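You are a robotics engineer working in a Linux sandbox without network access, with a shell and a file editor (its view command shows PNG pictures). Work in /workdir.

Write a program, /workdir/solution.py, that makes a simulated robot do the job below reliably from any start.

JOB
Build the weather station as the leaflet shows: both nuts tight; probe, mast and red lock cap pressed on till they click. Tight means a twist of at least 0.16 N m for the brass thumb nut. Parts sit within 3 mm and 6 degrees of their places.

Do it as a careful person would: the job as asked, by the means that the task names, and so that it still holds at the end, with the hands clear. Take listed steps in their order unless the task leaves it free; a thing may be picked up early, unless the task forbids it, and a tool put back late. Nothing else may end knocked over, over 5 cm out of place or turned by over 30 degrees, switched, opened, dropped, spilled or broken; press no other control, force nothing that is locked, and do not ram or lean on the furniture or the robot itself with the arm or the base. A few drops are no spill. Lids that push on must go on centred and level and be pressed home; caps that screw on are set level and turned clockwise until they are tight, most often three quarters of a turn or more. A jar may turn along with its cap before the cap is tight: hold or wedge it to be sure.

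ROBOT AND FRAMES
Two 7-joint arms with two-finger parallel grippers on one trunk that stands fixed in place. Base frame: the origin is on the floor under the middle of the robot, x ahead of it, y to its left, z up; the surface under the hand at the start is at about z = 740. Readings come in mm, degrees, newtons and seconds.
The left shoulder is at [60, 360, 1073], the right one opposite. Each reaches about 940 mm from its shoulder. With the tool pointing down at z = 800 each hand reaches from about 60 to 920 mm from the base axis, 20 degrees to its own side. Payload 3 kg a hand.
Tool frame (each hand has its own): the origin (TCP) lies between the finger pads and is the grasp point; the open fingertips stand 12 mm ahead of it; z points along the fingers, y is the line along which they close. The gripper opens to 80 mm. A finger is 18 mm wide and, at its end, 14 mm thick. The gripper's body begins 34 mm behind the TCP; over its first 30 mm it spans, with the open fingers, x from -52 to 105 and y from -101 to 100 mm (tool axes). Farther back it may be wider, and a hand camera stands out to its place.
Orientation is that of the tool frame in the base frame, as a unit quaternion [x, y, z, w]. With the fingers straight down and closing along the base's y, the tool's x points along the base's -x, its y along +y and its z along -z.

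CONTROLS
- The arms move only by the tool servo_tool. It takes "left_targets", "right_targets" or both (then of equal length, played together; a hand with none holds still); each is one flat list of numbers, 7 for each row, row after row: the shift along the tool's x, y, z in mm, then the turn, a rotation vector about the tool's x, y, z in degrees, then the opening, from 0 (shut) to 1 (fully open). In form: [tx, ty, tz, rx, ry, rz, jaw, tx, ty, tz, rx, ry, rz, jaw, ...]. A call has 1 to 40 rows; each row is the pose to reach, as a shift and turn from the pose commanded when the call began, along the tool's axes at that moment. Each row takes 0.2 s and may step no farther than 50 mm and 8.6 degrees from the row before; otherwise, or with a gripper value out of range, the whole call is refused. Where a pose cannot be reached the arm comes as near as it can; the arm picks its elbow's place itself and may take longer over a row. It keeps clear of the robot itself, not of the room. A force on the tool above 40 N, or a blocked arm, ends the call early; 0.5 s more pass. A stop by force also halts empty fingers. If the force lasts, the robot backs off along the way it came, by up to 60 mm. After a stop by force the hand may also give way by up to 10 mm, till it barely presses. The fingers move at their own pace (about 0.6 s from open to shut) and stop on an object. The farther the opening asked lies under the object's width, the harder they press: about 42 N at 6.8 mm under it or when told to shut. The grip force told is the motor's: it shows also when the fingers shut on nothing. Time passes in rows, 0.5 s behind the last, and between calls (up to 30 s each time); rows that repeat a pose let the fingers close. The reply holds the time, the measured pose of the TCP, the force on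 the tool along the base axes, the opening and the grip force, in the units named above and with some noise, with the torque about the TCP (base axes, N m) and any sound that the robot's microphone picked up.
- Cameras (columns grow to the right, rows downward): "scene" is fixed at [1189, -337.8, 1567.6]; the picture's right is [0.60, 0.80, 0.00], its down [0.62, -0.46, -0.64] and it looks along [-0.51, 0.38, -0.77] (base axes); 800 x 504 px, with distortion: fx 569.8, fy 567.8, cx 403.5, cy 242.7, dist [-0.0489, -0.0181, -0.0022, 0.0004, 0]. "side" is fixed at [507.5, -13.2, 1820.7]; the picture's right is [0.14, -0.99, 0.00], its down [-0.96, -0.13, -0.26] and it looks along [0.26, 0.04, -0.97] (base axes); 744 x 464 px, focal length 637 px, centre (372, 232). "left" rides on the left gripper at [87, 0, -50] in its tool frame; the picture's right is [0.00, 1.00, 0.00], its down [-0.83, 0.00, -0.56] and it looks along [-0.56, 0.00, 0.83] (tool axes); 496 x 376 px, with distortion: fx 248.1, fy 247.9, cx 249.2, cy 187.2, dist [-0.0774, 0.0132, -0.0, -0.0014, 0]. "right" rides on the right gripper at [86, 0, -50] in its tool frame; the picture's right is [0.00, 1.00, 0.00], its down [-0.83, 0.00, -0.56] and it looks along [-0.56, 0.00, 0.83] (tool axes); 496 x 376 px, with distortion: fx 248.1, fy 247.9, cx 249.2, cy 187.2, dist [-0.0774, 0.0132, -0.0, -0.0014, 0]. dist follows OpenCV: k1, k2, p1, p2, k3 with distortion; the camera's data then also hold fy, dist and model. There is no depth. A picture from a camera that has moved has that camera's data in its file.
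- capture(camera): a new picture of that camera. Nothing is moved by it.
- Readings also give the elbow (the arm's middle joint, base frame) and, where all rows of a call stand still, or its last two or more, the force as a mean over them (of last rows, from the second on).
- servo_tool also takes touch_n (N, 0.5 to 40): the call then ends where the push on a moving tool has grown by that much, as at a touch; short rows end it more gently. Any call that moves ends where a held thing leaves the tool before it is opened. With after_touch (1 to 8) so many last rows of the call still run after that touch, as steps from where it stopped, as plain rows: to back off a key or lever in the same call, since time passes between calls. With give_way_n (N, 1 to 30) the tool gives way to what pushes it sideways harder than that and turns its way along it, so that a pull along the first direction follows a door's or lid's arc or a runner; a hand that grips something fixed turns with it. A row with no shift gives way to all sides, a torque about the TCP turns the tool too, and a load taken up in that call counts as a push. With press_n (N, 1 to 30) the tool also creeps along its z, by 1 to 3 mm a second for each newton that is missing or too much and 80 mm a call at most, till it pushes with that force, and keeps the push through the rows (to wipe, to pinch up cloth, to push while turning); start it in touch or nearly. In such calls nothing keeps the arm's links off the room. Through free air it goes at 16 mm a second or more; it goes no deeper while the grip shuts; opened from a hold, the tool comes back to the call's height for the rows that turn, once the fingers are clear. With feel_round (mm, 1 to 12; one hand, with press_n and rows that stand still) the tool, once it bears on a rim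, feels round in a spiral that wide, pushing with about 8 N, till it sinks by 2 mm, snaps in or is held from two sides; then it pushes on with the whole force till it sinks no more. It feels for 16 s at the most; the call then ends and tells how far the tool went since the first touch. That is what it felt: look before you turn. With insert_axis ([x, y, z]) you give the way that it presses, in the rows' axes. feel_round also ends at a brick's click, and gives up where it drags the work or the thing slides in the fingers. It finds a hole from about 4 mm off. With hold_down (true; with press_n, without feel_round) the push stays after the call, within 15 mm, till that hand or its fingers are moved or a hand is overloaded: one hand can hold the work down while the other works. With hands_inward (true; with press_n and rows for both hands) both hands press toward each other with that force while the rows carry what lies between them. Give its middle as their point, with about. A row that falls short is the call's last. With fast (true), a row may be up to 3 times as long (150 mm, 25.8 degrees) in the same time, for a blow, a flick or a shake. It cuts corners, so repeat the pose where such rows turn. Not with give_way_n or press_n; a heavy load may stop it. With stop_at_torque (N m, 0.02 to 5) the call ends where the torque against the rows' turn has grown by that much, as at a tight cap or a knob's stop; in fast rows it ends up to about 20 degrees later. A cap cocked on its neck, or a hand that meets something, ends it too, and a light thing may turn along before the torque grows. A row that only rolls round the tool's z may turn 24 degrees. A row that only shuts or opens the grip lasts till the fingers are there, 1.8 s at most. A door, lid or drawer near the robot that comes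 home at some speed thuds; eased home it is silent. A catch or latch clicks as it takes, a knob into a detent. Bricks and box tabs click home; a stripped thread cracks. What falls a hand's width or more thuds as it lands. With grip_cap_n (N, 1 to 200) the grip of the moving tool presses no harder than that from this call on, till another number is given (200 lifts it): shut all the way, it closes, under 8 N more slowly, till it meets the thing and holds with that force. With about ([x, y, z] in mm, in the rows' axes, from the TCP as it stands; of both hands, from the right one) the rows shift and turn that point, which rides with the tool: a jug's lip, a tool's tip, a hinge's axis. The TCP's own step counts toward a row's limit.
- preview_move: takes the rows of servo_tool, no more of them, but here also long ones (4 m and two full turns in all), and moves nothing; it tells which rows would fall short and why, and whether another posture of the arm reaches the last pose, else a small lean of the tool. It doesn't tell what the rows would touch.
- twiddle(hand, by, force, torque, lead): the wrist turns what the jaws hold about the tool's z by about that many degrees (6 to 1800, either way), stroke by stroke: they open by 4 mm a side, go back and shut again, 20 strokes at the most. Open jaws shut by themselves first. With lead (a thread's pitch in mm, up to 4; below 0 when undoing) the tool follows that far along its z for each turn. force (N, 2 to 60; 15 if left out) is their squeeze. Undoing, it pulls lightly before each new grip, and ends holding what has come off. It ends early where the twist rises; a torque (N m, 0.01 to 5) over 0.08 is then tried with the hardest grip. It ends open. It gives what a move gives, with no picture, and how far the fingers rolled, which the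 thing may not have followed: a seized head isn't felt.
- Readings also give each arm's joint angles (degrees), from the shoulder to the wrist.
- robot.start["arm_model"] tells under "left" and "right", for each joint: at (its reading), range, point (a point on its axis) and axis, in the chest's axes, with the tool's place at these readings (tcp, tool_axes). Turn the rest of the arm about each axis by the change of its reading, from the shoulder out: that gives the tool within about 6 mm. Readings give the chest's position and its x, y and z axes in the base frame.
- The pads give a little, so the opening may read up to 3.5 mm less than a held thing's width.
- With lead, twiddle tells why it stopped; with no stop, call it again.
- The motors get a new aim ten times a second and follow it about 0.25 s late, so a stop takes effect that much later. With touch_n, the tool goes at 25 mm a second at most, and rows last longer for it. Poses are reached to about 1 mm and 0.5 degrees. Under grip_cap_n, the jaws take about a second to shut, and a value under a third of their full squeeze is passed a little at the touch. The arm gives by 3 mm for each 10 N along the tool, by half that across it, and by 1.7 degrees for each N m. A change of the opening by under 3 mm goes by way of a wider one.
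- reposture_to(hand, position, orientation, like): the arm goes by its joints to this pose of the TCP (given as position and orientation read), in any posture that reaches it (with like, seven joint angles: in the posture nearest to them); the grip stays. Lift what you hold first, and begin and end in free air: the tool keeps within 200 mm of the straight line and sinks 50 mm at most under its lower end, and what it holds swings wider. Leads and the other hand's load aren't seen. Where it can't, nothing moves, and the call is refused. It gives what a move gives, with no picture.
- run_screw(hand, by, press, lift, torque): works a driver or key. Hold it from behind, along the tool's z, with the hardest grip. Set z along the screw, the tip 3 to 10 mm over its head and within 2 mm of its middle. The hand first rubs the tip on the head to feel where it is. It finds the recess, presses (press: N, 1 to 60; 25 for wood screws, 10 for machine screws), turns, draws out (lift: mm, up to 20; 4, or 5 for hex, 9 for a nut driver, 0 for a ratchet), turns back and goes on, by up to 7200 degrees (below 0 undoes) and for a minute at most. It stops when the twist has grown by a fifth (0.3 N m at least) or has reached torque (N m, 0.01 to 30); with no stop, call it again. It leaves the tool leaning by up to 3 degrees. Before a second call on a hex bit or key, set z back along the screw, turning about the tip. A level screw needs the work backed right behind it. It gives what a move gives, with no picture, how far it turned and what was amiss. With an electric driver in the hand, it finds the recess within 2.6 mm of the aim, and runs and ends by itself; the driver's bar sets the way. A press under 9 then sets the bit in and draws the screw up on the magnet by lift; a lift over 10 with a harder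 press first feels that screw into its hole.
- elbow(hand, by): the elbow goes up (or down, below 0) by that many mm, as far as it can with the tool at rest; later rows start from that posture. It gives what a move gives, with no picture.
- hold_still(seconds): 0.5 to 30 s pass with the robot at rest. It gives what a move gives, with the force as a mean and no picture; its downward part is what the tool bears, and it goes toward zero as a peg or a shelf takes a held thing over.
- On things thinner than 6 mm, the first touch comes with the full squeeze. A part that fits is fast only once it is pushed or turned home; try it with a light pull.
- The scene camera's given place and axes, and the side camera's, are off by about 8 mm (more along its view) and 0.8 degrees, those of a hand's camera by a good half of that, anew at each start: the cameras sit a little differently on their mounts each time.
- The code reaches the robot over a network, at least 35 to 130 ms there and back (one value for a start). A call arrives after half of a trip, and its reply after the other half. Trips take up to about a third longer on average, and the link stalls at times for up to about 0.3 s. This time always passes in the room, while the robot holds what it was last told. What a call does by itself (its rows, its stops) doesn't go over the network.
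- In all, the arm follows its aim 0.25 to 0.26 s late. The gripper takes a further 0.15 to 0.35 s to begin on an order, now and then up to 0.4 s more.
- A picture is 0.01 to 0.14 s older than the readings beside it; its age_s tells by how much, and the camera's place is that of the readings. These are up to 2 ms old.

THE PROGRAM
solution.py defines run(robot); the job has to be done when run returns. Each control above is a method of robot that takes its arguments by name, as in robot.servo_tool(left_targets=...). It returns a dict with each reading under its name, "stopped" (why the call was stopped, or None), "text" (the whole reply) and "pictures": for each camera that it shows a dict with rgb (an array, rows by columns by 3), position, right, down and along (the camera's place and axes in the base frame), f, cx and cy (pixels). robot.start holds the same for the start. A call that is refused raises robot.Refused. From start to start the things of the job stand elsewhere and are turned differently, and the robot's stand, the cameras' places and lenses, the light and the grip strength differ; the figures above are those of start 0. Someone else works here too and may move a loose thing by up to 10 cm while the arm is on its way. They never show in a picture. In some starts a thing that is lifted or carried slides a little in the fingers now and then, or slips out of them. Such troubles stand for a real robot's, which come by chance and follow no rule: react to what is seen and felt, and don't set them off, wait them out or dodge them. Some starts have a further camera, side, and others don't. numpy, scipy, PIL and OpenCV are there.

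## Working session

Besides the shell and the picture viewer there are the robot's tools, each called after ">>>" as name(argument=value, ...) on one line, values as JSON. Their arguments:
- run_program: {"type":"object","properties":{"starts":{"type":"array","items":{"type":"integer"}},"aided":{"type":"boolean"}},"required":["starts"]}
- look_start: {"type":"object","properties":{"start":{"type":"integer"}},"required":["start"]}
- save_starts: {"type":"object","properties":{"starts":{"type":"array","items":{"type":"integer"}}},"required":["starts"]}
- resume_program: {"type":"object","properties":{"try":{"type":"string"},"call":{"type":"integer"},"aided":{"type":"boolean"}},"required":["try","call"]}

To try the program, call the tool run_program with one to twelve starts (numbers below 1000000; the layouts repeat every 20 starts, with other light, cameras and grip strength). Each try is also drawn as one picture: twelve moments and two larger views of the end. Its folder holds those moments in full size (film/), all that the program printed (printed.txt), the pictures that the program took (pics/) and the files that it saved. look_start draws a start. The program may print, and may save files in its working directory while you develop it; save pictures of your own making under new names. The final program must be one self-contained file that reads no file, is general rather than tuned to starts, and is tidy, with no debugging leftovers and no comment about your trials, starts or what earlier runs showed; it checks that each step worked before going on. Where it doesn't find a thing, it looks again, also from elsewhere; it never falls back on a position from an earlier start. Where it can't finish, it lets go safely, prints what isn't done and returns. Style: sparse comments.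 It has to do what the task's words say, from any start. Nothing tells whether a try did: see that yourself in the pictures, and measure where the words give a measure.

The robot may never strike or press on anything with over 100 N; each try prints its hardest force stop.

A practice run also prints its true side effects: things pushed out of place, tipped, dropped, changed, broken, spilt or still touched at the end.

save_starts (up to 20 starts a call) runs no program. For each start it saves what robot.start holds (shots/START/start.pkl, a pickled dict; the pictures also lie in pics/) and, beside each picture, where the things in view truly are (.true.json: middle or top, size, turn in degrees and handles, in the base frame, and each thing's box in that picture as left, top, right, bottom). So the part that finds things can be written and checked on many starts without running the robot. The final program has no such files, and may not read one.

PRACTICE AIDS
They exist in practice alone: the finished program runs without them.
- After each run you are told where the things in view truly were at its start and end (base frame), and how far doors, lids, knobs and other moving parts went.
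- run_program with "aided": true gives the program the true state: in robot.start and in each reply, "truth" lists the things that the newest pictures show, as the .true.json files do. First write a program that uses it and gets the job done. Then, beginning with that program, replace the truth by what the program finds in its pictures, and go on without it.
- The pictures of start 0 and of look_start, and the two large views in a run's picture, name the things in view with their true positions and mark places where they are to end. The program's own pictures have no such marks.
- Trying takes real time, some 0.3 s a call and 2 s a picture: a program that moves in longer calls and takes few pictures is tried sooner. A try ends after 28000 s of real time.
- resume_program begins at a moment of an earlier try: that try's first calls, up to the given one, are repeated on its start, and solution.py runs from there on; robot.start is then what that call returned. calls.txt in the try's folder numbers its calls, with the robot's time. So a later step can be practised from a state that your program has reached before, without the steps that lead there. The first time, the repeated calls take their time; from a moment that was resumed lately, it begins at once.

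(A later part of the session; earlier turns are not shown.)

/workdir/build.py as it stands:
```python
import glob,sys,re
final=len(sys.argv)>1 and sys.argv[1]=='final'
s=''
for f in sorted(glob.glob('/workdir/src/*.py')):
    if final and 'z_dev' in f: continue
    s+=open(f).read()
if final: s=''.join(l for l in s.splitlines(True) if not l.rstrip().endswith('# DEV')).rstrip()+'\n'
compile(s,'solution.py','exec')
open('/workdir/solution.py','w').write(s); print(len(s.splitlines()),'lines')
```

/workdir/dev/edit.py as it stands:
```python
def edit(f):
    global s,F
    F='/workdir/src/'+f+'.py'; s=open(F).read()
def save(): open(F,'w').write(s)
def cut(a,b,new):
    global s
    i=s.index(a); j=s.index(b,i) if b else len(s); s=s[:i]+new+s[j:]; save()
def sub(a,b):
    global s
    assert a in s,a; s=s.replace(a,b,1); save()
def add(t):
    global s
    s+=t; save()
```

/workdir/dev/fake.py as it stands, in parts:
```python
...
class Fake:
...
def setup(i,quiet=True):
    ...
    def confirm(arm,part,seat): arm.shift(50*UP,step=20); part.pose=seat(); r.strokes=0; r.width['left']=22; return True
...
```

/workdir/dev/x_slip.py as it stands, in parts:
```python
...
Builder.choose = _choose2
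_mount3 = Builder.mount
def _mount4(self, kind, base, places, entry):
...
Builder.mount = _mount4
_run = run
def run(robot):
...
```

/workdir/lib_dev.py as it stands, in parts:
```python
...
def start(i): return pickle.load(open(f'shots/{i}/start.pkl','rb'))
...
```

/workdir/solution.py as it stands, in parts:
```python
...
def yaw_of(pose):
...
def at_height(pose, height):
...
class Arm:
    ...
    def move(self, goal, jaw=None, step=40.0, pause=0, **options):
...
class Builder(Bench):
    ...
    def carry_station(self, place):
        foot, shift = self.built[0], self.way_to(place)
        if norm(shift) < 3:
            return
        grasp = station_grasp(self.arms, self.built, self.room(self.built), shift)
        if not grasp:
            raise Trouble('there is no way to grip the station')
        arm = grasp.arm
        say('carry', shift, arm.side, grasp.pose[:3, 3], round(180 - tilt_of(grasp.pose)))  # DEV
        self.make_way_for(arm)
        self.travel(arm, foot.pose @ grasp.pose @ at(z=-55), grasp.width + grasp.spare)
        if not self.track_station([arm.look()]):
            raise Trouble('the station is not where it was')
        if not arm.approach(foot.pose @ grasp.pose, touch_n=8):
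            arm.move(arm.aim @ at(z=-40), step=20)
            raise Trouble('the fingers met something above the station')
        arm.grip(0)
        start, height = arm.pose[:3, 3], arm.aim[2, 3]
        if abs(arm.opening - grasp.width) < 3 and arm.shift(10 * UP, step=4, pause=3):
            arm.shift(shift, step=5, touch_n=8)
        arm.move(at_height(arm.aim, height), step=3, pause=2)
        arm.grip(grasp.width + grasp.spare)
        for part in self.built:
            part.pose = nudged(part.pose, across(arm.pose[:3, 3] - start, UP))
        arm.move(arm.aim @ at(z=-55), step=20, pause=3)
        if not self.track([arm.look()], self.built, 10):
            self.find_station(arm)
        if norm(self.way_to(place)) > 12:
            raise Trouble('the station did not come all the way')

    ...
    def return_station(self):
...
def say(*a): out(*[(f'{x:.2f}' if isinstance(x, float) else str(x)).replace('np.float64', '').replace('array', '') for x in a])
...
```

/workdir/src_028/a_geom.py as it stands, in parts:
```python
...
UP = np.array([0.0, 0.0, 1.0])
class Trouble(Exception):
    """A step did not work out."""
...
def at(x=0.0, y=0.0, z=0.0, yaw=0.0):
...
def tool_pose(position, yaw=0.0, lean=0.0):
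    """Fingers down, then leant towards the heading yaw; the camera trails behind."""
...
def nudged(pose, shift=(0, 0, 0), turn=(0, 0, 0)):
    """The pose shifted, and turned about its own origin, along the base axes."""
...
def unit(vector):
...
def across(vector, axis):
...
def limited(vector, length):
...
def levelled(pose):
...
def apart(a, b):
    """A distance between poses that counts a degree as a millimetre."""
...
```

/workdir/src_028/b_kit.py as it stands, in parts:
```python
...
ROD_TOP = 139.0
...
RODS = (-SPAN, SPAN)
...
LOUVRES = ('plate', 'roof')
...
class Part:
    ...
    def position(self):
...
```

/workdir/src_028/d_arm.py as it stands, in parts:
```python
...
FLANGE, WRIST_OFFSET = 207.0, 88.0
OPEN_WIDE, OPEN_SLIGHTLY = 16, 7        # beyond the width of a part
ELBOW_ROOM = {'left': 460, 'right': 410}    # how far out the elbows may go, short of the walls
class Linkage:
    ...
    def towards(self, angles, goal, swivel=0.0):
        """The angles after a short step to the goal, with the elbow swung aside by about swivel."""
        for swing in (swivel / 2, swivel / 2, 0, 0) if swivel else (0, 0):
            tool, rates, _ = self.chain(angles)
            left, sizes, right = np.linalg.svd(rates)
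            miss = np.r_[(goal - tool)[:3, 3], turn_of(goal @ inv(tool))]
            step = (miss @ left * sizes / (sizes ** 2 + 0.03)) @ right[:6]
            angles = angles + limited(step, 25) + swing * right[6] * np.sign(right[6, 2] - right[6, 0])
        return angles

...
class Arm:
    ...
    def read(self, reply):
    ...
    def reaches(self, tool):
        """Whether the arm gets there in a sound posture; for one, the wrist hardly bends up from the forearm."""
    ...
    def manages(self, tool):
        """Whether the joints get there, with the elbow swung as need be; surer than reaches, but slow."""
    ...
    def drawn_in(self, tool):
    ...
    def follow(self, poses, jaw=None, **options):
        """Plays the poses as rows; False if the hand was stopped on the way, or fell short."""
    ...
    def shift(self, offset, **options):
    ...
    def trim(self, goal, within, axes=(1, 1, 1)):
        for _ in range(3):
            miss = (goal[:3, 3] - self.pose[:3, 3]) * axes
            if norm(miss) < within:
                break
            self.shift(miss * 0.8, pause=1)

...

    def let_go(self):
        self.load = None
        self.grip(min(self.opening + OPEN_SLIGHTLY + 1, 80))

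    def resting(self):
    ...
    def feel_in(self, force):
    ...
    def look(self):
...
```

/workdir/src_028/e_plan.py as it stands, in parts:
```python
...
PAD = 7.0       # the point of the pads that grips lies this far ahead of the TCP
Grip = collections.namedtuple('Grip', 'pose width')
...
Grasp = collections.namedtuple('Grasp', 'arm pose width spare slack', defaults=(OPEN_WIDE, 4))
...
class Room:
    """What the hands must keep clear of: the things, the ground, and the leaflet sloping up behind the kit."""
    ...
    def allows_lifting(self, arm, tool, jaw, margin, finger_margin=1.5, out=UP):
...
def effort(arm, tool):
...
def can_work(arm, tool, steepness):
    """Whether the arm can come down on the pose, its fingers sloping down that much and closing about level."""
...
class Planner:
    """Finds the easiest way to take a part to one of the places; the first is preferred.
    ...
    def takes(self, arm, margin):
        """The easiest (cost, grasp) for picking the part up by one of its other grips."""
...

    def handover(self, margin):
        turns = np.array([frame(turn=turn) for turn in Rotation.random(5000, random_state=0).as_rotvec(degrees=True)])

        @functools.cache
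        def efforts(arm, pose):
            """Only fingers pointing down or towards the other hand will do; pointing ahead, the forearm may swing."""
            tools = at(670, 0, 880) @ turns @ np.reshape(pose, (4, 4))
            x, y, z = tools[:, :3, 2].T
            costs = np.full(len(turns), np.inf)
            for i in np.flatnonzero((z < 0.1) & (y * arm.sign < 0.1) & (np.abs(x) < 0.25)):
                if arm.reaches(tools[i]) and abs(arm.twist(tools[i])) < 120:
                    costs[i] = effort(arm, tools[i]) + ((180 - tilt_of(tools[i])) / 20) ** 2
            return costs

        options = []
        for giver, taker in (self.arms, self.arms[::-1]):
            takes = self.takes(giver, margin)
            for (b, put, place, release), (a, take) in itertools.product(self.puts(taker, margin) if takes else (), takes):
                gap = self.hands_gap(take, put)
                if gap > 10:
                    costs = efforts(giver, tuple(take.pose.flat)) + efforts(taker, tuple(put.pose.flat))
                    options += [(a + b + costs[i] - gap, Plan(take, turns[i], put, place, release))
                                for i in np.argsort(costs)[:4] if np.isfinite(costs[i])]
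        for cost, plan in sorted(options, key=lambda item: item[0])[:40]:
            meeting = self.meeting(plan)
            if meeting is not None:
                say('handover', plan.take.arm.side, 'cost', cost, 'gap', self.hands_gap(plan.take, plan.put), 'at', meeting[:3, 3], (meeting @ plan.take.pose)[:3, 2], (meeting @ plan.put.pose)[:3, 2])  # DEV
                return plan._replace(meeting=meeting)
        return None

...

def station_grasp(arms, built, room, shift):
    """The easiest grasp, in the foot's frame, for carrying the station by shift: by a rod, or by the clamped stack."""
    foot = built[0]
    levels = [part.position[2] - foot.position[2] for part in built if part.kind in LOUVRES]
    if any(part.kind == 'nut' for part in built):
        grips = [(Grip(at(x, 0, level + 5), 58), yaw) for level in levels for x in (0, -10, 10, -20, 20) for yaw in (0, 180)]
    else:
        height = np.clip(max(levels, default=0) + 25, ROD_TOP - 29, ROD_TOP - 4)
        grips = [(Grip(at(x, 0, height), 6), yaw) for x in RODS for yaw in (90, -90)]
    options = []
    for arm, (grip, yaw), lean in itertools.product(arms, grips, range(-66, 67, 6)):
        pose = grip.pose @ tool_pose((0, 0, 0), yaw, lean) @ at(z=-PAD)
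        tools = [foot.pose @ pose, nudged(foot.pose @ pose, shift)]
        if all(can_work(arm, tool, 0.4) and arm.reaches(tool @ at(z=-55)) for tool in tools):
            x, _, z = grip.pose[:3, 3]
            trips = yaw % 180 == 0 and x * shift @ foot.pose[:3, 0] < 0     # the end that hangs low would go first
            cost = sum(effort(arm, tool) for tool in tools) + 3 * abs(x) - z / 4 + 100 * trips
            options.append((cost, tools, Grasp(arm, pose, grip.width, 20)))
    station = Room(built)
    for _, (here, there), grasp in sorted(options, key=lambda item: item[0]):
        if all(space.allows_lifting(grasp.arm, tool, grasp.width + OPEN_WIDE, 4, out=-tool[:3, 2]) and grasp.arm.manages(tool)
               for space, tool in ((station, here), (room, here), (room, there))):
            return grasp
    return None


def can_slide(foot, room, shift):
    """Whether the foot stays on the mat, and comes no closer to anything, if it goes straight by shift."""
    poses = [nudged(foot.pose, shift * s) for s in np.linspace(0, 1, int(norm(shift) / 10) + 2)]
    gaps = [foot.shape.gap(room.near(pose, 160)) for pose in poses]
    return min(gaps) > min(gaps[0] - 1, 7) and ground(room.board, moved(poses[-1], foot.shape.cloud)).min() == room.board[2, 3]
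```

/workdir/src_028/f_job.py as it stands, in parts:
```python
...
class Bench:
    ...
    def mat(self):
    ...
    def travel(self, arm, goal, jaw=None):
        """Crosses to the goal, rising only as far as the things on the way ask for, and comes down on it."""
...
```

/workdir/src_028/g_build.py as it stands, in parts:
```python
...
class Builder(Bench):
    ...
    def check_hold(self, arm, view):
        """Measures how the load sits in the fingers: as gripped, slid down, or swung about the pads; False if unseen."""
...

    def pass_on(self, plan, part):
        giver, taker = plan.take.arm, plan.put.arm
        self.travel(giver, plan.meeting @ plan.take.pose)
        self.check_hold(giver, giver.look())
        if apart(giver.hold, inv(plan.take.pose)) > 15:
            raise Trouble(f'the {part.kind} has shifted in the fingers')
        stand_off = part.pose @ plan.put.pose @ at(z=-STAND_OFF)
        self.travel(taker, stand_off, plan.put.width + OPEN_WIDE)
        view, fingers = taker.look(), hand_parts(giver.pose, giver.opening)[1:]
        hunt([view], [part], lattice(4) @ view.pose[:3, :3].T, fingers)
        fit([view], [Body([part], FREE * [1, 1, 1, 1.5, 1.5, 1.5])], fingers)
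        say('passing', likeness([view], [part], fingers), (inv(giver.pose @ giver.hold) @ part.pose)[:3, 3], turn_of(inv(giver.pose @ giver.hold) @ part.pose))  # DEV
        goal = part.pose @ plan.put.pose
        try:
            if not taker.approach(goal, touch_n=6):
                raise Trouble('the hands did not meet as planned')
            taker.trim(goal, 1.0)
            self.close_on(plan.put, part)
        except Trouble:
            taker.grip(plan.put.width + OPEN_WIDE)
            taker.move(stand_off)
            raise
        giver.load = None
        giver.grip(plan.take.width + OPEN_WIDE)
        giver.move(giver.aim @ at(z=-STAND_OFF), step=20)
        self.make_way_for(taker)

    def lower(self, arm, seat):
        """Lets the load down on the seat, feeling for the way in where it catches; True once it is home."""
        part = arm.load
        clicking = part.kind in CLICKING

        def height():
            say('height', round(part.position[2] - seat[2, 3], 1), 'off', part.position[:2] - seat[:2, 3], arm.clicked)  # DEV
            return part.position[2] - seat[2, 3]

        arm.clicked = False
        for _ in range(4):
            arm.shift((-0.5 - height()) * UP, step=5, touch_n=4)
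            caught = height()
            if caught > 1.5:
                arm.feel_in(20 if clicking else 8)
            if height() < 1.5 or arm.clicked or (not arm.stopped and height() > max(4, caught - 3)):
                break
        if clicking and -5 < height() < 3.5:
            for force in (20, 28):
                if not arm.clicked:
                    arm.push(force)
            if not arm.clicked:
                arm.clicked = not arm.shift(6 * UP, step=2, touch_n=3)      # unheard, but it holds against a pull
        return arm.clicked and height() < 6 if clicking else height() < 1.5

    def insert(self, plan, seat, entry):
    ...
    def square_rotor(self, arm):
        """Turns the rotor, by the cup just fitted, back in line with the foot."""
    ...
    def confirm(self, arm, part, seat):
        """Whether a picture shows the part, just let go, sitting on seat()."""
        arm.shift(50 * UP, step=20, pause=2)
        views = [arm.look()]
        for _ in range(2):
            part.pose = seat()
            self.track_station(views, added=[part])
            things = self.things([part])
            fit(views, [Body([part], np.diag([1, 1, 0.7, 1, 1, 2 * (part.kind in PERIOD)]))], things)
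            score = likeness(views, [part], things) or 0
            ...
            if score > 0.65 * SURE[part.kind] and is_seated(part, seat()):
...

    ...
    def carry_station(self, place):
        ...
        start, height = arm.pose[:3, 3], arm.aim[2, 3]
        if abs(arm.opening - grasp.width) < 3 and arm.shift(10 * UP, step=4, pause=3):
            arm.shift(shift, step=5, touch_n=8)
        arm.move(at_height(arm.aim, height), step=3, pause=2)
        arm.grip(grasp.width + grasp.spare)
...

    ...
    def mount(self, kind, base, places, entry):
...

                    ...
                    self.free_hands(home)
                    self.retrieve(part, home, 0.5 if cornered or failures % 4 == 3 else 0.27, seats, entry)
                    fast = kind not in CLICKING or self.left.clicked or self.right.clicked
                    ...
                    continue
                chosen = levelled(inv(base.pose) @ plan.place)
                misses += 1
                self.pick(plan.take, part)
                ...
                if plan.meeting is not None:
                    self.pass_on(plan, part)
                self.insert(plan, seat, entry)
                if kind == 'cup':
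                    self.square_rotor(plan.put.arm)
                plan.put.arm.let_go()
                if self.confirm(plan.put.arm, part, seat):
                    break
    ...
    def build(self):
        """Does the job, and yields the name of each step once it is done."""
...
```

```bash
cd /workdir; grep -h "^passing" runs/02[3-8]*/log.txt | cut -c1-90; cat > /tmp/e3.py <<'E'
exec(open('/workdir/dev/edit.py').read())
edit('d_arm')
sub("""        for swing in (swivel / 2, swivel / 2, 0, 0) if swivel else (0, 0):
""","""        for swing in (swivel / 2, swivel / 2, 0, 0) if swivel else (0, 0):
            angles = np.r_[angles[:3], max(angles[3], ELBOW_STRAIGHT), angles[4:]]
""")
sub("""OPEN_WIDE, OPEN_SLIGHTLY""","""ELBOW_STRAIGHT = 31.0
OPEN_WIDE, OPEN_SLIGHTLY""")
sub("""            if norm(miss) < within:
""","""            if norm(miss) < within or norm(self.force) > 4:
""")
sub("""    def let_go(self):
        self.load = None
        self.grip(min(self.opening + OPEN_SLIGHTLY + 1, 80))
""","""    def let_go(self, spare=OPEN_SLIGHTLY + 1):
        self.load = None
        self.grip(min(self.opening + spare, 80))

    def slacken(self):
        \"\"\"Yields sideways, so that nothing springs back against the fingers as they open.\"\"\"
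        push = np.zeros(3)
        for _ in range(6):
            if norm(self.force[:2]) > 2:
                self.shift(limited(0.4 * push, 2.5), pause=2)
                push = across(self.force, UP)
""")
edit('e_plan')
cut("def station_grasp(","def can_slide(",'''def station_grasp(arms, built, room, shift):
    """The easiest grasp, in the foot's frame, for moving the station by shift: by a rod, or by the clamped stack."""
    foot = built[0]
    levels = [part.position[2] - foot.position[2] for part in built if part.kind in LOUVRES]
    if any(part.kind == 'nut' for part in built):
        grips = [(Grip(at(x, 0, level + 5), 58), yaw) for level in levels for x in (0, -20, 20, -38, 38) for yaw in (0, 180)]
    else:
        height = np.clip(max(levels, default=0) + 25, ROD_TOP - 29, ROD_TOP - 4)
        grips = [(Grip(at(x, 0, height), 6), yaw) for x in RODS for yaw in (90, -90)]
    options = []
    for arm, (grip, yaw), lean in itertools.product(arms, grips, range(-90, 67, 6)):
        pose = grip.pose @ tool_pose((0, 0, 0), yaw, lean) @ at(z=-PAD)
        tools = [foot.pose @ pose, nudged(foot.pose @ pose, shift)]
        if all(can_work(arm, tool, -0.1 if grip.width > 6 else 0.4) and arm.reaches(tool @ at(z=-55)) for tool in tools):
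            cost = sum(effort(arm, tool) for tool in tools) + abs(grip.pose[0, 3])
            options.append((cost, tools, Grasp(arm, pose, grip.width, 20)))
    station = Room(built)
    for _, (here, there), grasp in sorted(options, key=lambda item: item[0]):
        if all(space.allows_lifting(grasp.arm, tool, grasp.width + OPEN_WIDE, 4, out=-tool[:3, 2]) and grasp.arm.manages(tool)
               for space, tool in ((station, here), (room, here), (room, (here + there) / 2), (room, there))):
            return grasp
    return None


''')
sub("""    def handover(self, margin):
""","""    def handover(self, margin, held=None):
        \"\"\"A plan by way of both hands; held is the grasp that one of them has on the part already.\"\"\"
""")
sub("""            takes = self.takes(giver, margin)
""","""            takes = [(0, held)] * (held.arm is giver) if held else self.takes(giver, margin)
""")
edit('g_build')
cut("    def pass_on(","        stand_off = ",'''    def offer(self, plan, part):
        """Brings the part to the meeting; returns the plan, made anew if the part has swung in the fingers."""
        giver, room = plan.take.arm, self.room([part])
        for _ in range(3):
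            self.travel(giver, plan.meeting @ plan.take.pose)
            self.check_hold(giver, giver.look())
            if apart(inv(giver.hold), plan.take.pose) < 12:
                return plan
            plan = Planner(self.arms, part, [plan.place], room, room).handover(3, plan.take._replace(pose=inv(giver.hold)))
            if not plan:
                break
        raise Trouble(f'the {part.kind} has shifted in the fingers')

    def pass_on(self, plan, part):
        giver, taker = plan.take.arm, plan.put.arm
''')
sub("""        for _ in range(4):
            arm.shift((-0.5 - height()) * UP, step=5, touch_n=4)
            caught = height()
            if caught > 1.5:
                arm.feel_in(20 if clicking else 8)
            if height() < 1.5 or arm.clicked or (not arm.stopped and height() > max(4, caught - 3)):
                break
        if clicking and -5 < height() < 3.5:
""","""        near, touch = 3.2 if clicking else 1.5, 4
        for _ in range(8):
            before = height()
            arm.shift((-0.8 - before) * UP, step=5 if touch == 4 else 2.5, touch_n=touch)
            caught, touch = height(), 7
            if caught > near and caught > before - 1.2 and not arm.clicked:
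                arm.feel_in(20 if clicking else 8)
                in_vain, touch = not arm.stopped and height() > max(4, caught - 3), 4
                arm.slacken()
                if in_vain:
                    break
            if height() < near or arm.clicked:
                break
        if clicking and -5 < height() < 3.5:
""")
sub("""        return arm.clicked and height() < 6 if clicking else height() < 1.5
""","""        home = arm.clicked and height() < 6 if clicking else height() < near
        arm.slacken()
        return home
""")
sub("""        arm.shift(50 * UP, step=20, pause=2)
        views = [arm.look()]
""","""        rise = [nudged(arm.aim, height * UP) for height in (8, 18, 28, 28, 50)]
        arm.follow(rise[:-1] + [arm.drawn_in(rise[-1])] * 3)
        views = [arm.look()]
""")
sub("""        if abs(arm.opening - grasp.width) < 3 and arm.shift(10 * UP, step=4, pause=3):
            arm.shift(shift, step=5, touch_n=8)
""","""        # The stack would swing in the fingers, so it slides, at most with its leading end eased off the mat.
        lift = 10 if grasp.width < 10 else np.clip(2 + (start - foot.position) @ unit(shift) / 10, 0, 4)
        if abs(arm.opening - grasp.width) < 3 and arm.shift(lift * UP, step=4, pause=3):
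            arm.shift(shift, step=5, touch_n=8 if lift == 10 else 18)
""")
sub("""0.5 if cornered or failures % 4 == 3 else 0.27, seats, entry)""","""SURE[kind] + 0.13 if cornered or failures % 4 == 3 else 0.27, seats, entry)""")
sub("""                chosen = levelled(inv(base.pose) @ plan.place)
""","")
sub("""                    self.pass_on(plan, part)
""","""                    plan = self.offer(plan, part)
                    self.pass_on(plan, part)
                arm, chosen = plan.put.arm, levelled(inv(base.pose) @ plan.place)
""")
sub("""                    self.square_rotor(plan.put.arm)
                plan.put.arm.let_go()
                if self.confirm(plan.put.arm, part, seat):""","""                    self.square_rotor(arm)
                roomy = self.room([part]).allows_lifting(arm, arm.pose, arm.opening + OPEN_WIDE, -5, 3)
                arm.let_go(OPEN_WIDE if roomy else OPEN_SLIGHTLY + 1)
                if self.confirm(arm, part, seat):""")
E
python3 /tmp/e3.py; python3 build.py; cd dev; cat > t51.py <<'E'
from fake import *
import h
h.say=lambda *a: print(*a) if a[0] in('TROUBLE','carry','STRAIN') else 0
r,b=setup(int(sys.argv[1])); m=b.mount
def mount(kind,*a):
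    if any(p.kind=='nut' for p in b.built):
        for s in ([-40,130,0],[50,100,0]):
            print('---',kind); p0=b.built[0].position.copy(); t=time.time(); r.worst=(99,''); r.strain=(0,)
            try: b.carry_station(p0+s); b.carry_station(p0)
            except Trouble as e: print(e)
            print('   cpu',round(time.time()-t),r.worst,r.strain)
    return m(kind,*a)
b.mount=mount
for k in b.build(): pass
E
python3 t51.py 0
```

```text
passing 0.40 [ 0.49 -0.   -0.64] [1.02 0.47 0.88]
passing 0.53 [-0.37 -0.11 -0.58] [-1.04 -2.51 -0.41]
passing 0.63 [ 0.35  0.04 -1.9 ] [-0.87 -0.35 -0.58]
passing 0.35 [ 0.7  -1.03 -0.62] [ 2.69  0.2  -0.02]
passing 0.38 [0.71 0.45 0.4 ] [ 0.06  0.12 -0.03]
passing 0.40 [ 1.83  0.58 -0.39] [-0.5   0.41  0.94]
passing 0.42 [ 0.33 -0.9  -0.05] [ 4.01  0.4  -0.48]
passing 0.49 [ 0.37 -1.42 -0.1 ] [2.53 1.16 0.94]
passing 0.50 [ 0.42  0.22 -1.19] [-0.79  0.95 -0.1 ]
passing 0.43 [ 0.54 -1.78 -0.47] [-1.35  0.45  0.18]
passing 0.46 [1.6  0.18 0.14] [ 0.61 -1.37  0.04]
passing 0.51 [ 0.59 -0.05 -0.71] [-0.85 -0.46 -0.11]
passing 0.33 [ 0.06 -0.72  0.48] [-0.53  0.08 -0.08]
passing 0.17 [-0.32 -1.42 -0.52] [-1.65 -0.25 -0.25]
2317 lines
carry [-32.   0.   0.] left [-42.  -0. 117.] 0
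--- nut
carry [-40. 130.   0.] left [ -0.   0. 110.] 0
carry [  40. -130.    0.] left [ -0.   0. 110.] 0
   cpu 1 (np.float64(10.0), 'left', [717.0, 169.0, 877.0]) (np.float64(0.43), 'left', [6.0, 44.0, 16.0, 87.0, -14.0, 51.0, -63.0])
--- nut
carry [ 50. 100.   0.] left [ -0.   0. 110.] 0
carry [ -50. -100.    0.] left [ -0.   0. 110.] 0
   cpu 1 (np.float64(10.0), 'left', [757.0, 39.0, 877.0]) (np.float64(0.32), 'left', [15.0, 56.0, 16.0, 65.0, -15.0, 61.0, -59.0])
--- mast
carry [-40. 130.   0.] left [ -0.   0. 110.] 0
carry [  40. -130.    0.] left [ -0.   0. 110.] 0
   cpu 1 (np.float64(10.0), 'left', [717.0, 169.0, 877.0]) (np.float64(0.95), 'left', [-12.0, 44.0, 34.0, 94.0, -30.0, 51.0, -56.0])
--- mast
carry [ 50. 100.   0.] left [ -0.   0. 110.] 0
carry [ -50. -100.    0.] left [ -0.   0. 110.] 0
   cpu 1 (np.float64(10.0), 'left', [757.0, 39.0, 877.0]) (np.float64(0.65), 'left', [6.0, 60.0, 32.0, 64.0, -30.0, 64.0, -52.0])
--- bearing
carry [-40. 130.   0.] left [-22.85   0.   126.39] 24
carry [  40. -130.    0.] left [-22.85   0.   126.39] 24
   cpu 5 (np.float64(10.0), 'left', [717.0, 199.0, 892.0]) (np.float64(0.73), 'left', [-1.0, 38.0, 24.0, 79.0, 10.0, 59.0, 104.0])
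--- bearing
carry [ 50. 100.   0.] left [-22.85   0.   126.39] 24
carry [ -50. -100.    0.] left [-22.85   0.   126.39] 24
   cpu 4 (np.float64(10.0), 'left', [757.0, 69.0, 892.0]) (np.float64(0.59), 'left', [2.0, 50.0, 23.0, 80.0, 8.0, 46.0, 101.0])
--- hub
carry [-40. 130.   0.] left [-22.85   0.   126.39] 24
carry [  40. -130.    0.] left [-22.85   0.   126.39] 24
   cpu 5 (np.float64(10.0), 'left', [717.0, 199.0, 892.0]) (np.float64(0.76), 'left', [-2.0, 38.0, 25.0, 79.0, 9.0, 59.0, 104.0])
--- hub
carry [ 50. 100.   0.] left [-22.85   0.   126.39] 24
carry [ -50. -100.    0.] left [-22.85   0.   126.39] 24
   cpu 4 (np.float64(10.0), 'left', [757.0, 69.0, 892.0]) (np.float64(0.62), 'left', [2.0, 50.0, 24.0, 81.0, 7.0, 45.0, 102.0])
--- cup
carry [-40. 130.   0.] left [-24.11   0.   125.66] 36
carry [  40. -130.    0.] left [-24.11   0.   125.66] 36
   cpu 7 (np.float64(9.6), 'left', [717.0, 204.0, 889.0]) (np.float64(0.89), 'left', [-18.0, 41.0, 31.0, 101.0, 25.0, 42.0, 77.0])
--- cup
carry [ 50. 100.   0.] left [-24.11   0.   125.66] 36
carry [ -50. -100.    0.] left [-24.11   0.   125.66] 36
   cpu 5 (np.float64(9.6), 'left', [757.0, 74.0, 889.0]) (np.float64(0.77), 'left', [-3.0, 51.0, 28.0, 83.0, 20.0, 42.0, 89.0])
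--- cup
carry [-40. 130.   0.] right [ 42.11  -0.   125.66] 36
carry [  40. -130.    0.] right [ 42.11  -0.   125.66] 36
   cpu 9 (np.float64(10.6), 'right', [717.0, 116.0, 889.0]) (np.float64(0.32), 'right', [18.0, 53.0, 13.0, 74.0, 34.0, 43.0, -89.0])
--- cup
carry [ 50. 100.   0.] left [-42.11   0.   125.66] 36
carry [ -50. -100.    0.] left [-42.11   0.   125.66] 36
   cpu 7 (np.float64(10.5), 'left', [757.0, 92.0, 889.0]) (np.float64(1.12), 'left', [-23.0, 43.0, 48.0, 85.0, 5.0, 53.0, -79.0])
--- cup
carry [-40. 130.   0.] right [ 42.11  -0.   125.66] 36
carry [  40. -130.    0.] right [ 42.11  -0.   125.66] 36
   cpu 10 (np.float64(10.6), 'right', [717.0, 116.0, 889.0]) (np.float64(0.9), 'right', [-5.0, 53.0, 35.0, 80.0, 11.0, 43.0, -82.0])
--- cup
carry [ 50. 100.   0.] left [-42.11   0.   125.66] 36
carry [ -50. -100.    0.] left [-42.11   0.   125.66] 36
   cpu 7 (np.float64(10.5), 'left', [757.0, 92.0, 889.0]) (np.float64(0.9), 'right', [-6.0, 51.0, 35.0, 81.0, 12.0, 45.0, -83.0])
--- cap
carry [-40. 130.   0.] left [-42.11   0.   125.66] 36
carry [  40. -130.    0.] left [-42.11   0.   125.66] 36
   cpu 10 (np.float64(10.5), 'left', [717.0, 222.0, 889.0]) (np.float64(1.04), 'left', [-26.0, 36.0, 34.0, 102.0, 23.0, 48.0, -103.0])
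--- cap
carry [ 50. 100.   0.] left [-42.11   0.   125.66] 36
carry [ -50. -100.    0.] left [-42.11   0.   125.66] 36
   cpu 7 (np.float64(10.5), 'left', [757.0, 92.0, 889.0]) (np.float64(0.55), 'left', [1.0, 48.0, 20.0, 84.0, 29.0, 45.0, -96.0])
```

```bash
cd /workdir; cat > /tmp/e4.py <<'E'
exec(open('/workdir/dev/edit.py').read())
edit('g_build')
cut("        # The stack would swing","        arm.move(at_height(arm.aim, height)","""        # Held off its middle, the stack would swing in the fingers; it slides, at most with its leading end eased.
        slides = grasp.width > 10 and abs(grasp.pose[0, 3]) > 10
        lift = np.clip(2 + (start - foot.position) @ unit(shift) / 10, 0, 4) if slides else 10
        if abs(arm.opening - grasp.width) < 3 and arm.shift(lift * UP, step=4, pause=3):
            arm.shift(shift, step=5, touch_n=18 if slides else 8)
""")
E
python3 /tmp/e4.py; cat > dev/x_carry.py <<'E'

_mount3 = Builder.mount
def _mount4(self, kind, base, places, entry):
    tag = int(abs(self.left.robot.start['left_position'][0]) * 10) % 2
    if kind in ('bearing', 'cap') or (kind == 'nut' and not any(p.kind == 'nut' for p in self.built)):
        try:
            self.berth = self.built[0].position
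            say('TESTCARRY', kind, self.berth, yaw_of(self.built[0].pose))
            self.carry_station(self.berth + ([-60., 130, 0], [70., 100, 0])[(tag + (kind == 'cap')) % 2]); say('TESTCARRY', self.built[0].position, yaw_of(self.built[0].pose))
            self.return_station(); say('TESTCARRY', self.built[0].position, yaw_of(self.built[0].pose))
        except Trouble as e:
            say('TESTCARRY TROUBLE', e)
        self.berth = None
    return _mount3(self, kind, base, places, entry)
Builder.mount = _mount4
E
python3 build.py; cat dev/x_carry.py >> solution.py; python3 - <<'E'
s=open('/workdir/dev/x_slip.py').read()
i=s.index('_mount3 = '); j=s.index('_run = run')
open('/workdir/dev/x_slip.py','w').write(s[:i]+s[j:])
E
cd dev; (V=1 python3 t17.py cap 14 1 > /tmp/t17b.txt 2>&1 &)
```

```text
2318 lines
```

>>> run_program(starts=[51,54,58,60], aided=true)

```text
start 51: the program ran to its end; ended at 1204 s after 603 calls; force stops 0; side effects: none; picture: runs/029_start51/film.png
truly, at the start (base frame, mm): station foot middle [784.0, 30.0, 818.0], turned -91.0 degrees; louvre plate middle [666.0, 206.0, 757.0], turned -91.0 degrees; louvre plate middle [756.0, 205.0, 757.0], turned -91.0 degrees; louvre plate middle [846.0, 204.0, 757.0], turned -91.0 degrees; louvre plate middle [667.0, 371.0, 757.0], turned -91.0 degrees; louvre plate middle [757.0, 370.0, 757.0], turned -91.0 degrees; shield roof middle [847.0, 369.0, 755.0], turned -91.0 degrees; rotor bearing middle [757.0, -95.0, 758.0], turned -91.0 degrees; rotor hub middle [751.0, -170.0, 755.0], turned -91.0 degrees; wind cup middle [668.0, -298.0, 773.0], turned -91.0 degrees; wind cup middle [753.0, -299.0, 773.0], turned -91.0 degrees; wind cup middle [838.0, -300.0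, 773.0], turned -91.0 degrees; humidity probe middle [837.0, -96.0, 779.0], turned -91.0 degrees; brass thumb nut middle [664.0, 66.0, 755.0], turned -91.0 degrees; brass thumb nut middle [663.0, -4.0, 755.0], turned -91.0 degrees; rotor mast middle [836.0, -161.0, 791.0], turned -91.0 degrees
truly, at the end (base frame, mm): station foot middle [721.0, 184.0, 818.0], turned -96.0 degrees; louvre plate middle [721.0, 183.0, 821.0], turned -96.0 degrees; louvre plate middle [721.0, 184.0, 787.0], turned -96.0 degrees; louvre plate middle [722.0, 183.0, 804.0], turned -96.0 degrees; louvre plate middle [721.0, 184.0, 855.0], turned -96.0 degrees; louvre plate middle [721.0, 183.0, 838.0], turned -96.0 degrees; shield roof middle [721.0, 184.0, 870.0], turned -96.0 degrees; rotor bearing middle [721.0, 184.0, 920.0], turned -32.0 degrees; rotor hub middle [721.0, 184.0, 930.0], turned -98.0 degrees; wind cup middle [682.0, 211.0, 942.0], turned 142.0 degrees; wind cup middle [764.0, 204.0, 942.0], turned 22.0 degrees; wind cup middle [717.0, 137.0, 942.0], turned -98.0 degrees; humidity probe middle [721.0, 184.0, 793.0], turned -79.0 degrees; brass thumb nut middle [726.0, 226.0, 882.0], turned -128.0 degrees; brass thumb nut middle [717.0, 142.0, 882.0], turned -132.0 degrees; rotor mast middle [721.0, 184.0, 905.0], turned -81.0 degrees
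Trying again: the plate slipped out of the fingers
Trying again: the roof slipped out of the fingers
The weather station is built.

start 54: the program ran to its end; ended at 2072 s after 874 calls; force stops 0; side effects: none; picture: runs/029_start54/film.png
truly, at the start (base frame, mm): station foot middle [780.0, 34.0, 818.0], turned -92.0 degrees; louvre plate middle [665.0, 212.0, 757.0], turned -92.0 degrees; louvre plate middle [755.0, 210.0, 757.0], turned -92.0 degrees; louvre plate middle [845.0, 207.0, 757.0], turned -92.0 degrees; louvre plate middle [669.0, 377.0, 757.0], turned -92.0 degrees; louvre plate middle [759.0, 375.0, 757.0], turned -92.0 degrees; shield roof middle [849.0, 372.0, 755.0], turned -92.0 degrees; rotor bearing middle [751.0, -90.0, 758.0], turned -92.0 degrees; rotor hub middle [744.0, -165.0, 755.0], turned -92.0 degrees; wind cup middle [659.0, -292.0, 773.0], turned -92.0 degrees; wind cup middle [744.0, -295.0, 773.0], turned -92.0 degrees; wind cup middle [829.0, -297.0, 773.0], turned -92.0 degrees; humidity probe middle [831.0, -92.0, 779.0], turned -92.0 degrees; brass thumb nut middle [661.0, 72.0, 755.0], turned -92.0 degrees; brass thumb nut middle [659.0, 2.0, 755.0], turned -92.0 degrees; rotor mast middle [830.0, -157.0, 791.0], turned -92.0 degrees
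truly, at the end (base frame, mm): station foot middle [696.0, 174.0, 818.0], turned -80.0 degrees; louvre plate middle [696.0, 175.0, 821.0], turned -80.0 degrees; louvre plate middle [696.0, 173.0, 787.0], turned -80.0 degrees; louvre plate middle [696.0, 173.0, 804.0], turned -80.0 degrees; louvre plate middle [696.0, 174.0, 855.0], turned -80.0 degrees; louvre plate middle [696.0, 174.0, 838.0], turned -80.0 degrees; shield roof middle [696.0, 175.0, 870.0], turned -80.0 degrees; rotor bearing middle [696.0, 175.0, 920.0], turned -96.0 degrees; rotor hub middle [696.0, 175.0, 930.0], turned -80.0 degrees; wind cup middle [640.0, -91.0, 756.0], turned 74.0 degrees; wind cup middle [702.0, -40.0, 756.0], turned -171.0 degrees; wind cup middle [720.0, -179.0, 756.0], turned -176.0 degrees; humidity probe middle [696.0, 174.0, 793.0], turned -65.0 degrees; brass thumb nut middle [689.0, 215.0, 882.0], turned -161.0 degrees; brass thumb nut middle [703.0, 132.0, 882.0], turned -117.0 degrees; rotor mast middle [696.0, 175.0, 905.0], turned -82.0 degrees
Trying again: the roof slipped out of the fingers
Trying again: the hub slipped out of the fingers
Trying again: the right hand was stopped on its way
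Trying again: the cup slipped out of the fingers
Trying again: the right hand was stopped on its way
Trying again: the right hand was stopped on its way
Trying again: the right hand was stopped on its way
Trying again: the cup slipped out of the fingers
Trying again: the right hand was stopped on its way
Trying again: the right hand was stopped on its way
Trying again: the right hand was stopped on its way
Trying again: the right hand was stopped on its way
Trying again: the right hand was stopped on its way
Trying again: the right hand was stopped on its way
Stopped: the cup could not be fitted
Not done: 3 x cup, 1 x cap

start 58: the program ran to its end; ended at 3607 s after 1153 calls; force stops 7, the hardest at 50 N; side effects: none; picture: runs/029_start58/film.png
truly, at the start (base frame, mm): station foot middle [779.0, 41.0, 818.0], turned -92.0 degrees; louvre plate middle [664.0, 219.0, 757.0], turned -92.0 degrees; louvre plate middle [754.0, 217.0, 757.0], turned -92.0 degrees; louvre plate middle [844.0, 215.0, 757.0], turned -92.0 degrees; louvre plate middle [668.0, 384.0, 757.0], turned -92.0 degrees; louvre plate middle [758.0, 382.0, 757.0], turned -92.0 degrees; shield roof middle [848.0, 380.0, 755.0], turned -92.0 degrees; rotor bearing middle [751.0, -83.0, 758.0], turned -92.0 degrees; rotor hub middle [744.0, -158.0, 755.0], turned -92.0 degrees; wind cup middle [658.0, -285.0, 773.0], turned -92.0 degrees; wind cup middle [743.0, -287.0, 773.0], turned -92.0 degrees; wind cup middle [828.0, -290.0, 773.0], turned -92.0 degrees; humidity probe middle [831.0, -85.0, 779.0], turned -92.0 degrees; brass thumb nut middle [660.0, 79.0, 755.0], turned -92.0 degrees; brass thumb nut middle [658.0, 9.0, 755.0], turned -92.0 degrees; rotor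 mast middle [829.0, -150.0, 791.0], turned -92.0 degrees
truly, at the end (base frame, mm): station foot middle [787.0, 303.0, 818.0], turned -104.0 degrees; louvre plate middle [787.0, 302.0, 821.0], turned -105.0 degrees; louvre plate middle [787.0, 303.0, 787.0], turned -105.0 degrees; louvre plate middle [787.0, 302.0, 804.0], turned -105.0 degrees; louvre plate middle [788.0, 303.0, 855.0], turned -104.0 degrees; louvre plate middle [787.0, 302.0, 838.0], turned -105.0 degrees; shield roof middle [788.0, 303.0, 870.0], turned -104.0 degrees; rotor bearing middle [873.0, 288.0, 743.0], turned 39.0 degrees; rotor hub middle [914.0, 270.0, 746.0], turned -111.0 degrees; wind cup middle [575.0, -122.0, 773.0], turned -97.0 degrees; wind cup middle [659.0, -133.0, 773.0], turned -97.0 degrees; wind cup middle [743.0, -144.0, 773.0], turned -97.0 degrees; humidity probe middle [787.0, 303.0, 793.0], turned -89.0 degrees; brass thumb nut middle [798.0, 343.0, 882.0], turned -136.0 degrees; brass thumb nut middle [777.0, 262.0, 882.0], turned -166.0 degrees; rotor mast middle [674.0, 341.0, 758.0], turned -119.0 degrees
Trying again: the cup is not between the fingers
Trying again: the cup is not between the fingers
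Trying again: the cup slipped out of the fingers
Trying again: the left hand was stopped on its way
Trying again: the left hand was stopped on its way
Trying again: the left hand was stopped on its way
Trying again: the left hand was stopped on its way
Trying again: the left hand was stopped on its way
Trying again: the left hand was stopped on its way
Trying again: the left hand was stopped on its way
Trying again: the left hand was stopped on its way
Trying again: the left hand was stopped on its way
Stopped: the cup could not be fitted
Not done: 3 x cup, 1 x cap

start 60: the program ran to its end; ended at 2041 s after 770 calls; force stops 1, the hardest at 40 N; side effects: none; picture: runs/029_start60/film.png
truly, at the start (base frame, mm): station foot middle [789.0, 39.0, 818.0], turned -90.0 degrees; louvre plate middle [668.0, 213.0, 757.0], turned -90.0 degrees; louvre plate middle [758.0, 214.0, 757.0], turned -90.0 degrees; louvre plate middle [848.0, 214.0, 757.0], turned -90.0 degrees; louvre plate middle [667.0, 378.0, 757.0], turned -90.0 degrees; louvre plate middle [757.0, 379.0, 757.0], turned -90.0 degrees; shield roof middle [847.0, 379.0, 755.0], turned -90.0 degrees; rotor bearing middle [765.0, -86.0, 758.0], turned -90.0 degrees; rotor hub middle [761.0, -161.0, 755.0], turned -90.0 degrees; wind cup middle [679.0, -291.0, 773.0], turned -90.0 degrees; wind cup middle [764.0, -291.0, 773.0], turned -90.0 degrees; wind cup middle [849.0, -290.0, 773.0], turned -90.0 degrees; humidity probe middle [845.0, -86.0, 779.0], turned -90.0 degrees; brass thumb nut middle [669.0, 73.0, 755.0], turned -90.0 degrees; brass thumb nut middle [669.0, 3.0, 755.0], turned -90.0 degrees; rotor mast middle [845.0, -151.0, 791.0], turned -90.0 degrees
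truly, at the end (base frame, mm): station foot middle [773.0, 266.0, 818.0], turned -115.0 degrees; louvre plate middle [773.0, 266.0, 804.0], turned -115.0 degrees; louvre plate middle [773.0, 265.0, 787.0], turned -116.0 degrees; louvre plate middle [773.0, 266.0, 821.0], turned -115.0 degrees; louvre plate middle [773.0, 266.0, 855.0], turned -116.0 degrees; louvre plate middle [773.0, 266.0, 838.0], turned -115.0 degrees; shield roof middle [773.0, 266.0, 870.0], turned -115.0 degrees; rotor bearing middle [773.0, 266.0, 920.0], turned -85.0 degrees; rotor hub middle [773.0, 266.0, 930.0], turned 5.0 degrees; wind cup middle [568.0, -155.0, 773.0], turned -98.0 degrees; wind cup middle [652.0, -167.0, 773.0], turned -98.0 degrees; wind cup middle [753.0, -195.0, 756.0], turned -134.0 degrees; humidity probe middle [773.0, 266.0, 793.0], turned -100.0 degrees; brass thumb nut middle [791.0, 304.0, 882.0], turned -94.0 degrees; brass thumb nut middle [755.0, 228.0, 882.0], turned -109.0 degrees; rotor mast middle [773.0, 266.0, 905.0], turned -70.0 degrees
Trying again: the cup slipped out of the fingers
Trying again: the cup is not where it was
Stopped: a cup is lost
Not done: 3 x cup, 1 x cap
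```

```bash
cd /workdir && ls && ls runs | tail -20 && grep -n "TESTCARRY\|^carry\|^TROUBLE\|^STRAIN" runs/029_*/log.txt | cut -c1-220 | head -100
```

```text
build.py
dev
lg.sh
lib_dev.py
mont.py
pics
runs
shots
show.sh
solution.py
src
src_015
src_020
src_021
src_023
src_024
src_025
src_026
src_027
src_028
start0
026_start50
027_start0
027_start11
027_start6
027_start7
027_start9
028_start51
028_start52
028_start53
028_start54
028_start55
028_start56
028_start57
028_start58
028_start59
028_start60
029_start51
029_start54
029_start58
029_start60
runs/029_start51/log.txt:60:carry [-30.   0.   0.] left [-42.  -0. 117.] 0
runs/029_start51/log.txt:156:TROUBLE the plate slipped out of the fingers
runs/029_start51/log.txt:352:TROUBLE the roof slipped out of the fingers
runs/029_start51/log.txt:439:TESTCARRY nut [756.16  36.68 748.69] -91.11
runs/029_start51/log.txt:440:carry [-60. 130.   0.] left [-42.  -0. 142.] 0
runs/029_start51/log.txt:453:TESTCARRY TROUBLE the station did not come all the way
runs/029_start51/log.txt:791:TESTCARRY bearing [749.53  39.3  748.69] -90.22
runs/029_start51/log.txt:792:carry [-60. 130.   0.] left [-22.85   0.   126.  ] 24
runs/029_start51/log.txt:815:TESTCARRY TROUBLE the station did not come all the way
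runs/029_start51/log.txt:1001:TESTCARRY cap [700.71 138.2  748.69] -87.80
runs/029_start51/log.txt:1002:carry [ 70. 100.   0.] left [-42.11   0.   125.27] 36
runs/029_start51/log.txt:1025:TESTCARRY TROUBLE the station did not come all the way
runs/029_start54/log.txt:62:carry [-30.   0.   0.] left [-42.  -0. 117.] 0
runs/029_start54/log.txt:300:TROUBLE the roof slipped out of the fingers
runs/029_start54/log.txt:378:TESTCARRY nut [750.98  35.85 749.74] -91.47
runs/029_start54/log.txt:379:carry [-60. 130.   0.] left [-42.  -0. 142.] 0
runs/029_start54/log.txt:400:TESTCARRY TROUBLE the station did not come all the way
runs/029_start54/log.txt:690:TESTCARRY bearing [697.44 174.22 749.74] -79.31
runs/029_start54/log.txt:691:carry [-60. 130.   0.] left [ 22.16   0.   126.01] 18
runs/029_start54/log.txt:705:TESTCARRY TROUBLE the station did not come all the way
runs/029_start54/log.txt:755:TROUBLE the hub slipped out of the fingers
runs/029_start54/log.txt:858:TROUBLE the right hand was stopped on its way
runs/029_start54/log.txt:936:TROUBLE the cup slipped out of the fingers
runs/029_start54/log.txt:1012:TROUBLE the right hand was stopped on its way
runs/029_start54/log.txt:1093:TROUBLE the right hand was stopped on its way
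runs/029_start54/log.txt:1172:TROUBLE the right hand was stopped on its way
runs/029_start54/log.txt:1252:TROUBLE the cup slipped out of the fingers
runs/029_start54/log.txt:1325:TROUBLE the right hand was stopped on its way
runs/029_start54/log.txt:1512:TROUBLE the right hand was stopped on its way
runs/029_start54/log.txt:1590:TROUBLE the right hand was stopped on its way
runs/029_start54/log.txt:1674:TROUBLE the right hand was stopped on its way
runs/029_start54/log.txt:1755:TROUBLE the right hand was stopped on its way
runs/029_start54/log.txt:1887:TROUBLE the right hand was stopped on its way
runs/029_start58/log.txt:62:carry [-30.   0.   0.] left [-42.  -0. 117.] 0
runs/029_start58/log.txt:291:TESTCARRY nut [754.21  48.85 749.63] -91.18
runs/029_start58/log.txt:292:carry [ 70. 100.   0.] left [-42.  -0. 142.] 0
runs/029_start58/log.txt:305:TESTCARRY TROUBLE the station did not come all the way
runs/029_start58/log.txt:621:TESTCARRY bearing [755.34  54.73 749.63] -92.20
runs/029_start58/log.txt:622:carry [ 70. 100.   0.] left [-22.85   0.   125.9 ] 24
runs/029_start58/log.txt:636:TESTCARRY [824.49 155.53 749.63] -92.76
runs/029_start58/log.txt:637:carry [ -69.15 -100.79    0.  ] left [-22.85   0.   125.9 ] 24
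runs/029_start58/log.txt:650:TESTCARRY TROUBLE the station did not come all the way
runs/029_start58/log.txt:729:TROUBLE the cup is not between the fingers
runs/029_start58/log.txt:795:TROUBLE the cup is not between the fingers
runs/029_start58/log.txt:864:TROUBLE the cup slipped out of the fingers
runs/029_start58/log.txt:1168:TROUBLE the left hand was stopped on its way
runs/029_start58/log.txt:1622:TROUBLE the left hand was stopped on its way
runs/029_start58/log.txt:2028:TROUBLE the left hand was stopped on its way
runs/029_start58/log.txt:2030:TROUBLE the left hand was stopped on its way
runs/029_start58/log.txt:2406:TROUBLE the left hand was stopped on its way
runs/029_start58/log.txt:2776:TROUBLE the left hand was stopped on its way
runs/029_start58/log.txt:3183:TROUBLE the left hand was stopped on its way
runs/029_start58/log.txt:3587:TROUBLE the left hand was stopped on its way
runs/029_start58/log.txt:3936:TROUBLE the left hand was stopped on its way
runs/029_start60/log.txt:59:carry [-32.   0.   0.] left [-42.  -0. 117.] 0
runs/029_start60/log.txt:298:TESTCARRY nut [759.98  42.18 748.92] -91.32
runs/029_start60/log.txt:299:carry [ 70. 100.   0.] left [-42.    -0.73 141.96] 6
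runs/029_start60/log.txt:318:TESTCARRY TROUBLE the station did not come all the way
runs/029_start60/log.txt:595:TESTCARRY bearing [823.61 154.12 748.92] -107.47
runs/029_start60/log.txt:596:TESTCARRY TROUBLE there is no way to grip the station
runs/029_start60/log.txt:678:TROUBLE the cup slipped out of the fingers
runs/029_start60/log.txt:1812:TROUBLE the cup is not where it was
```

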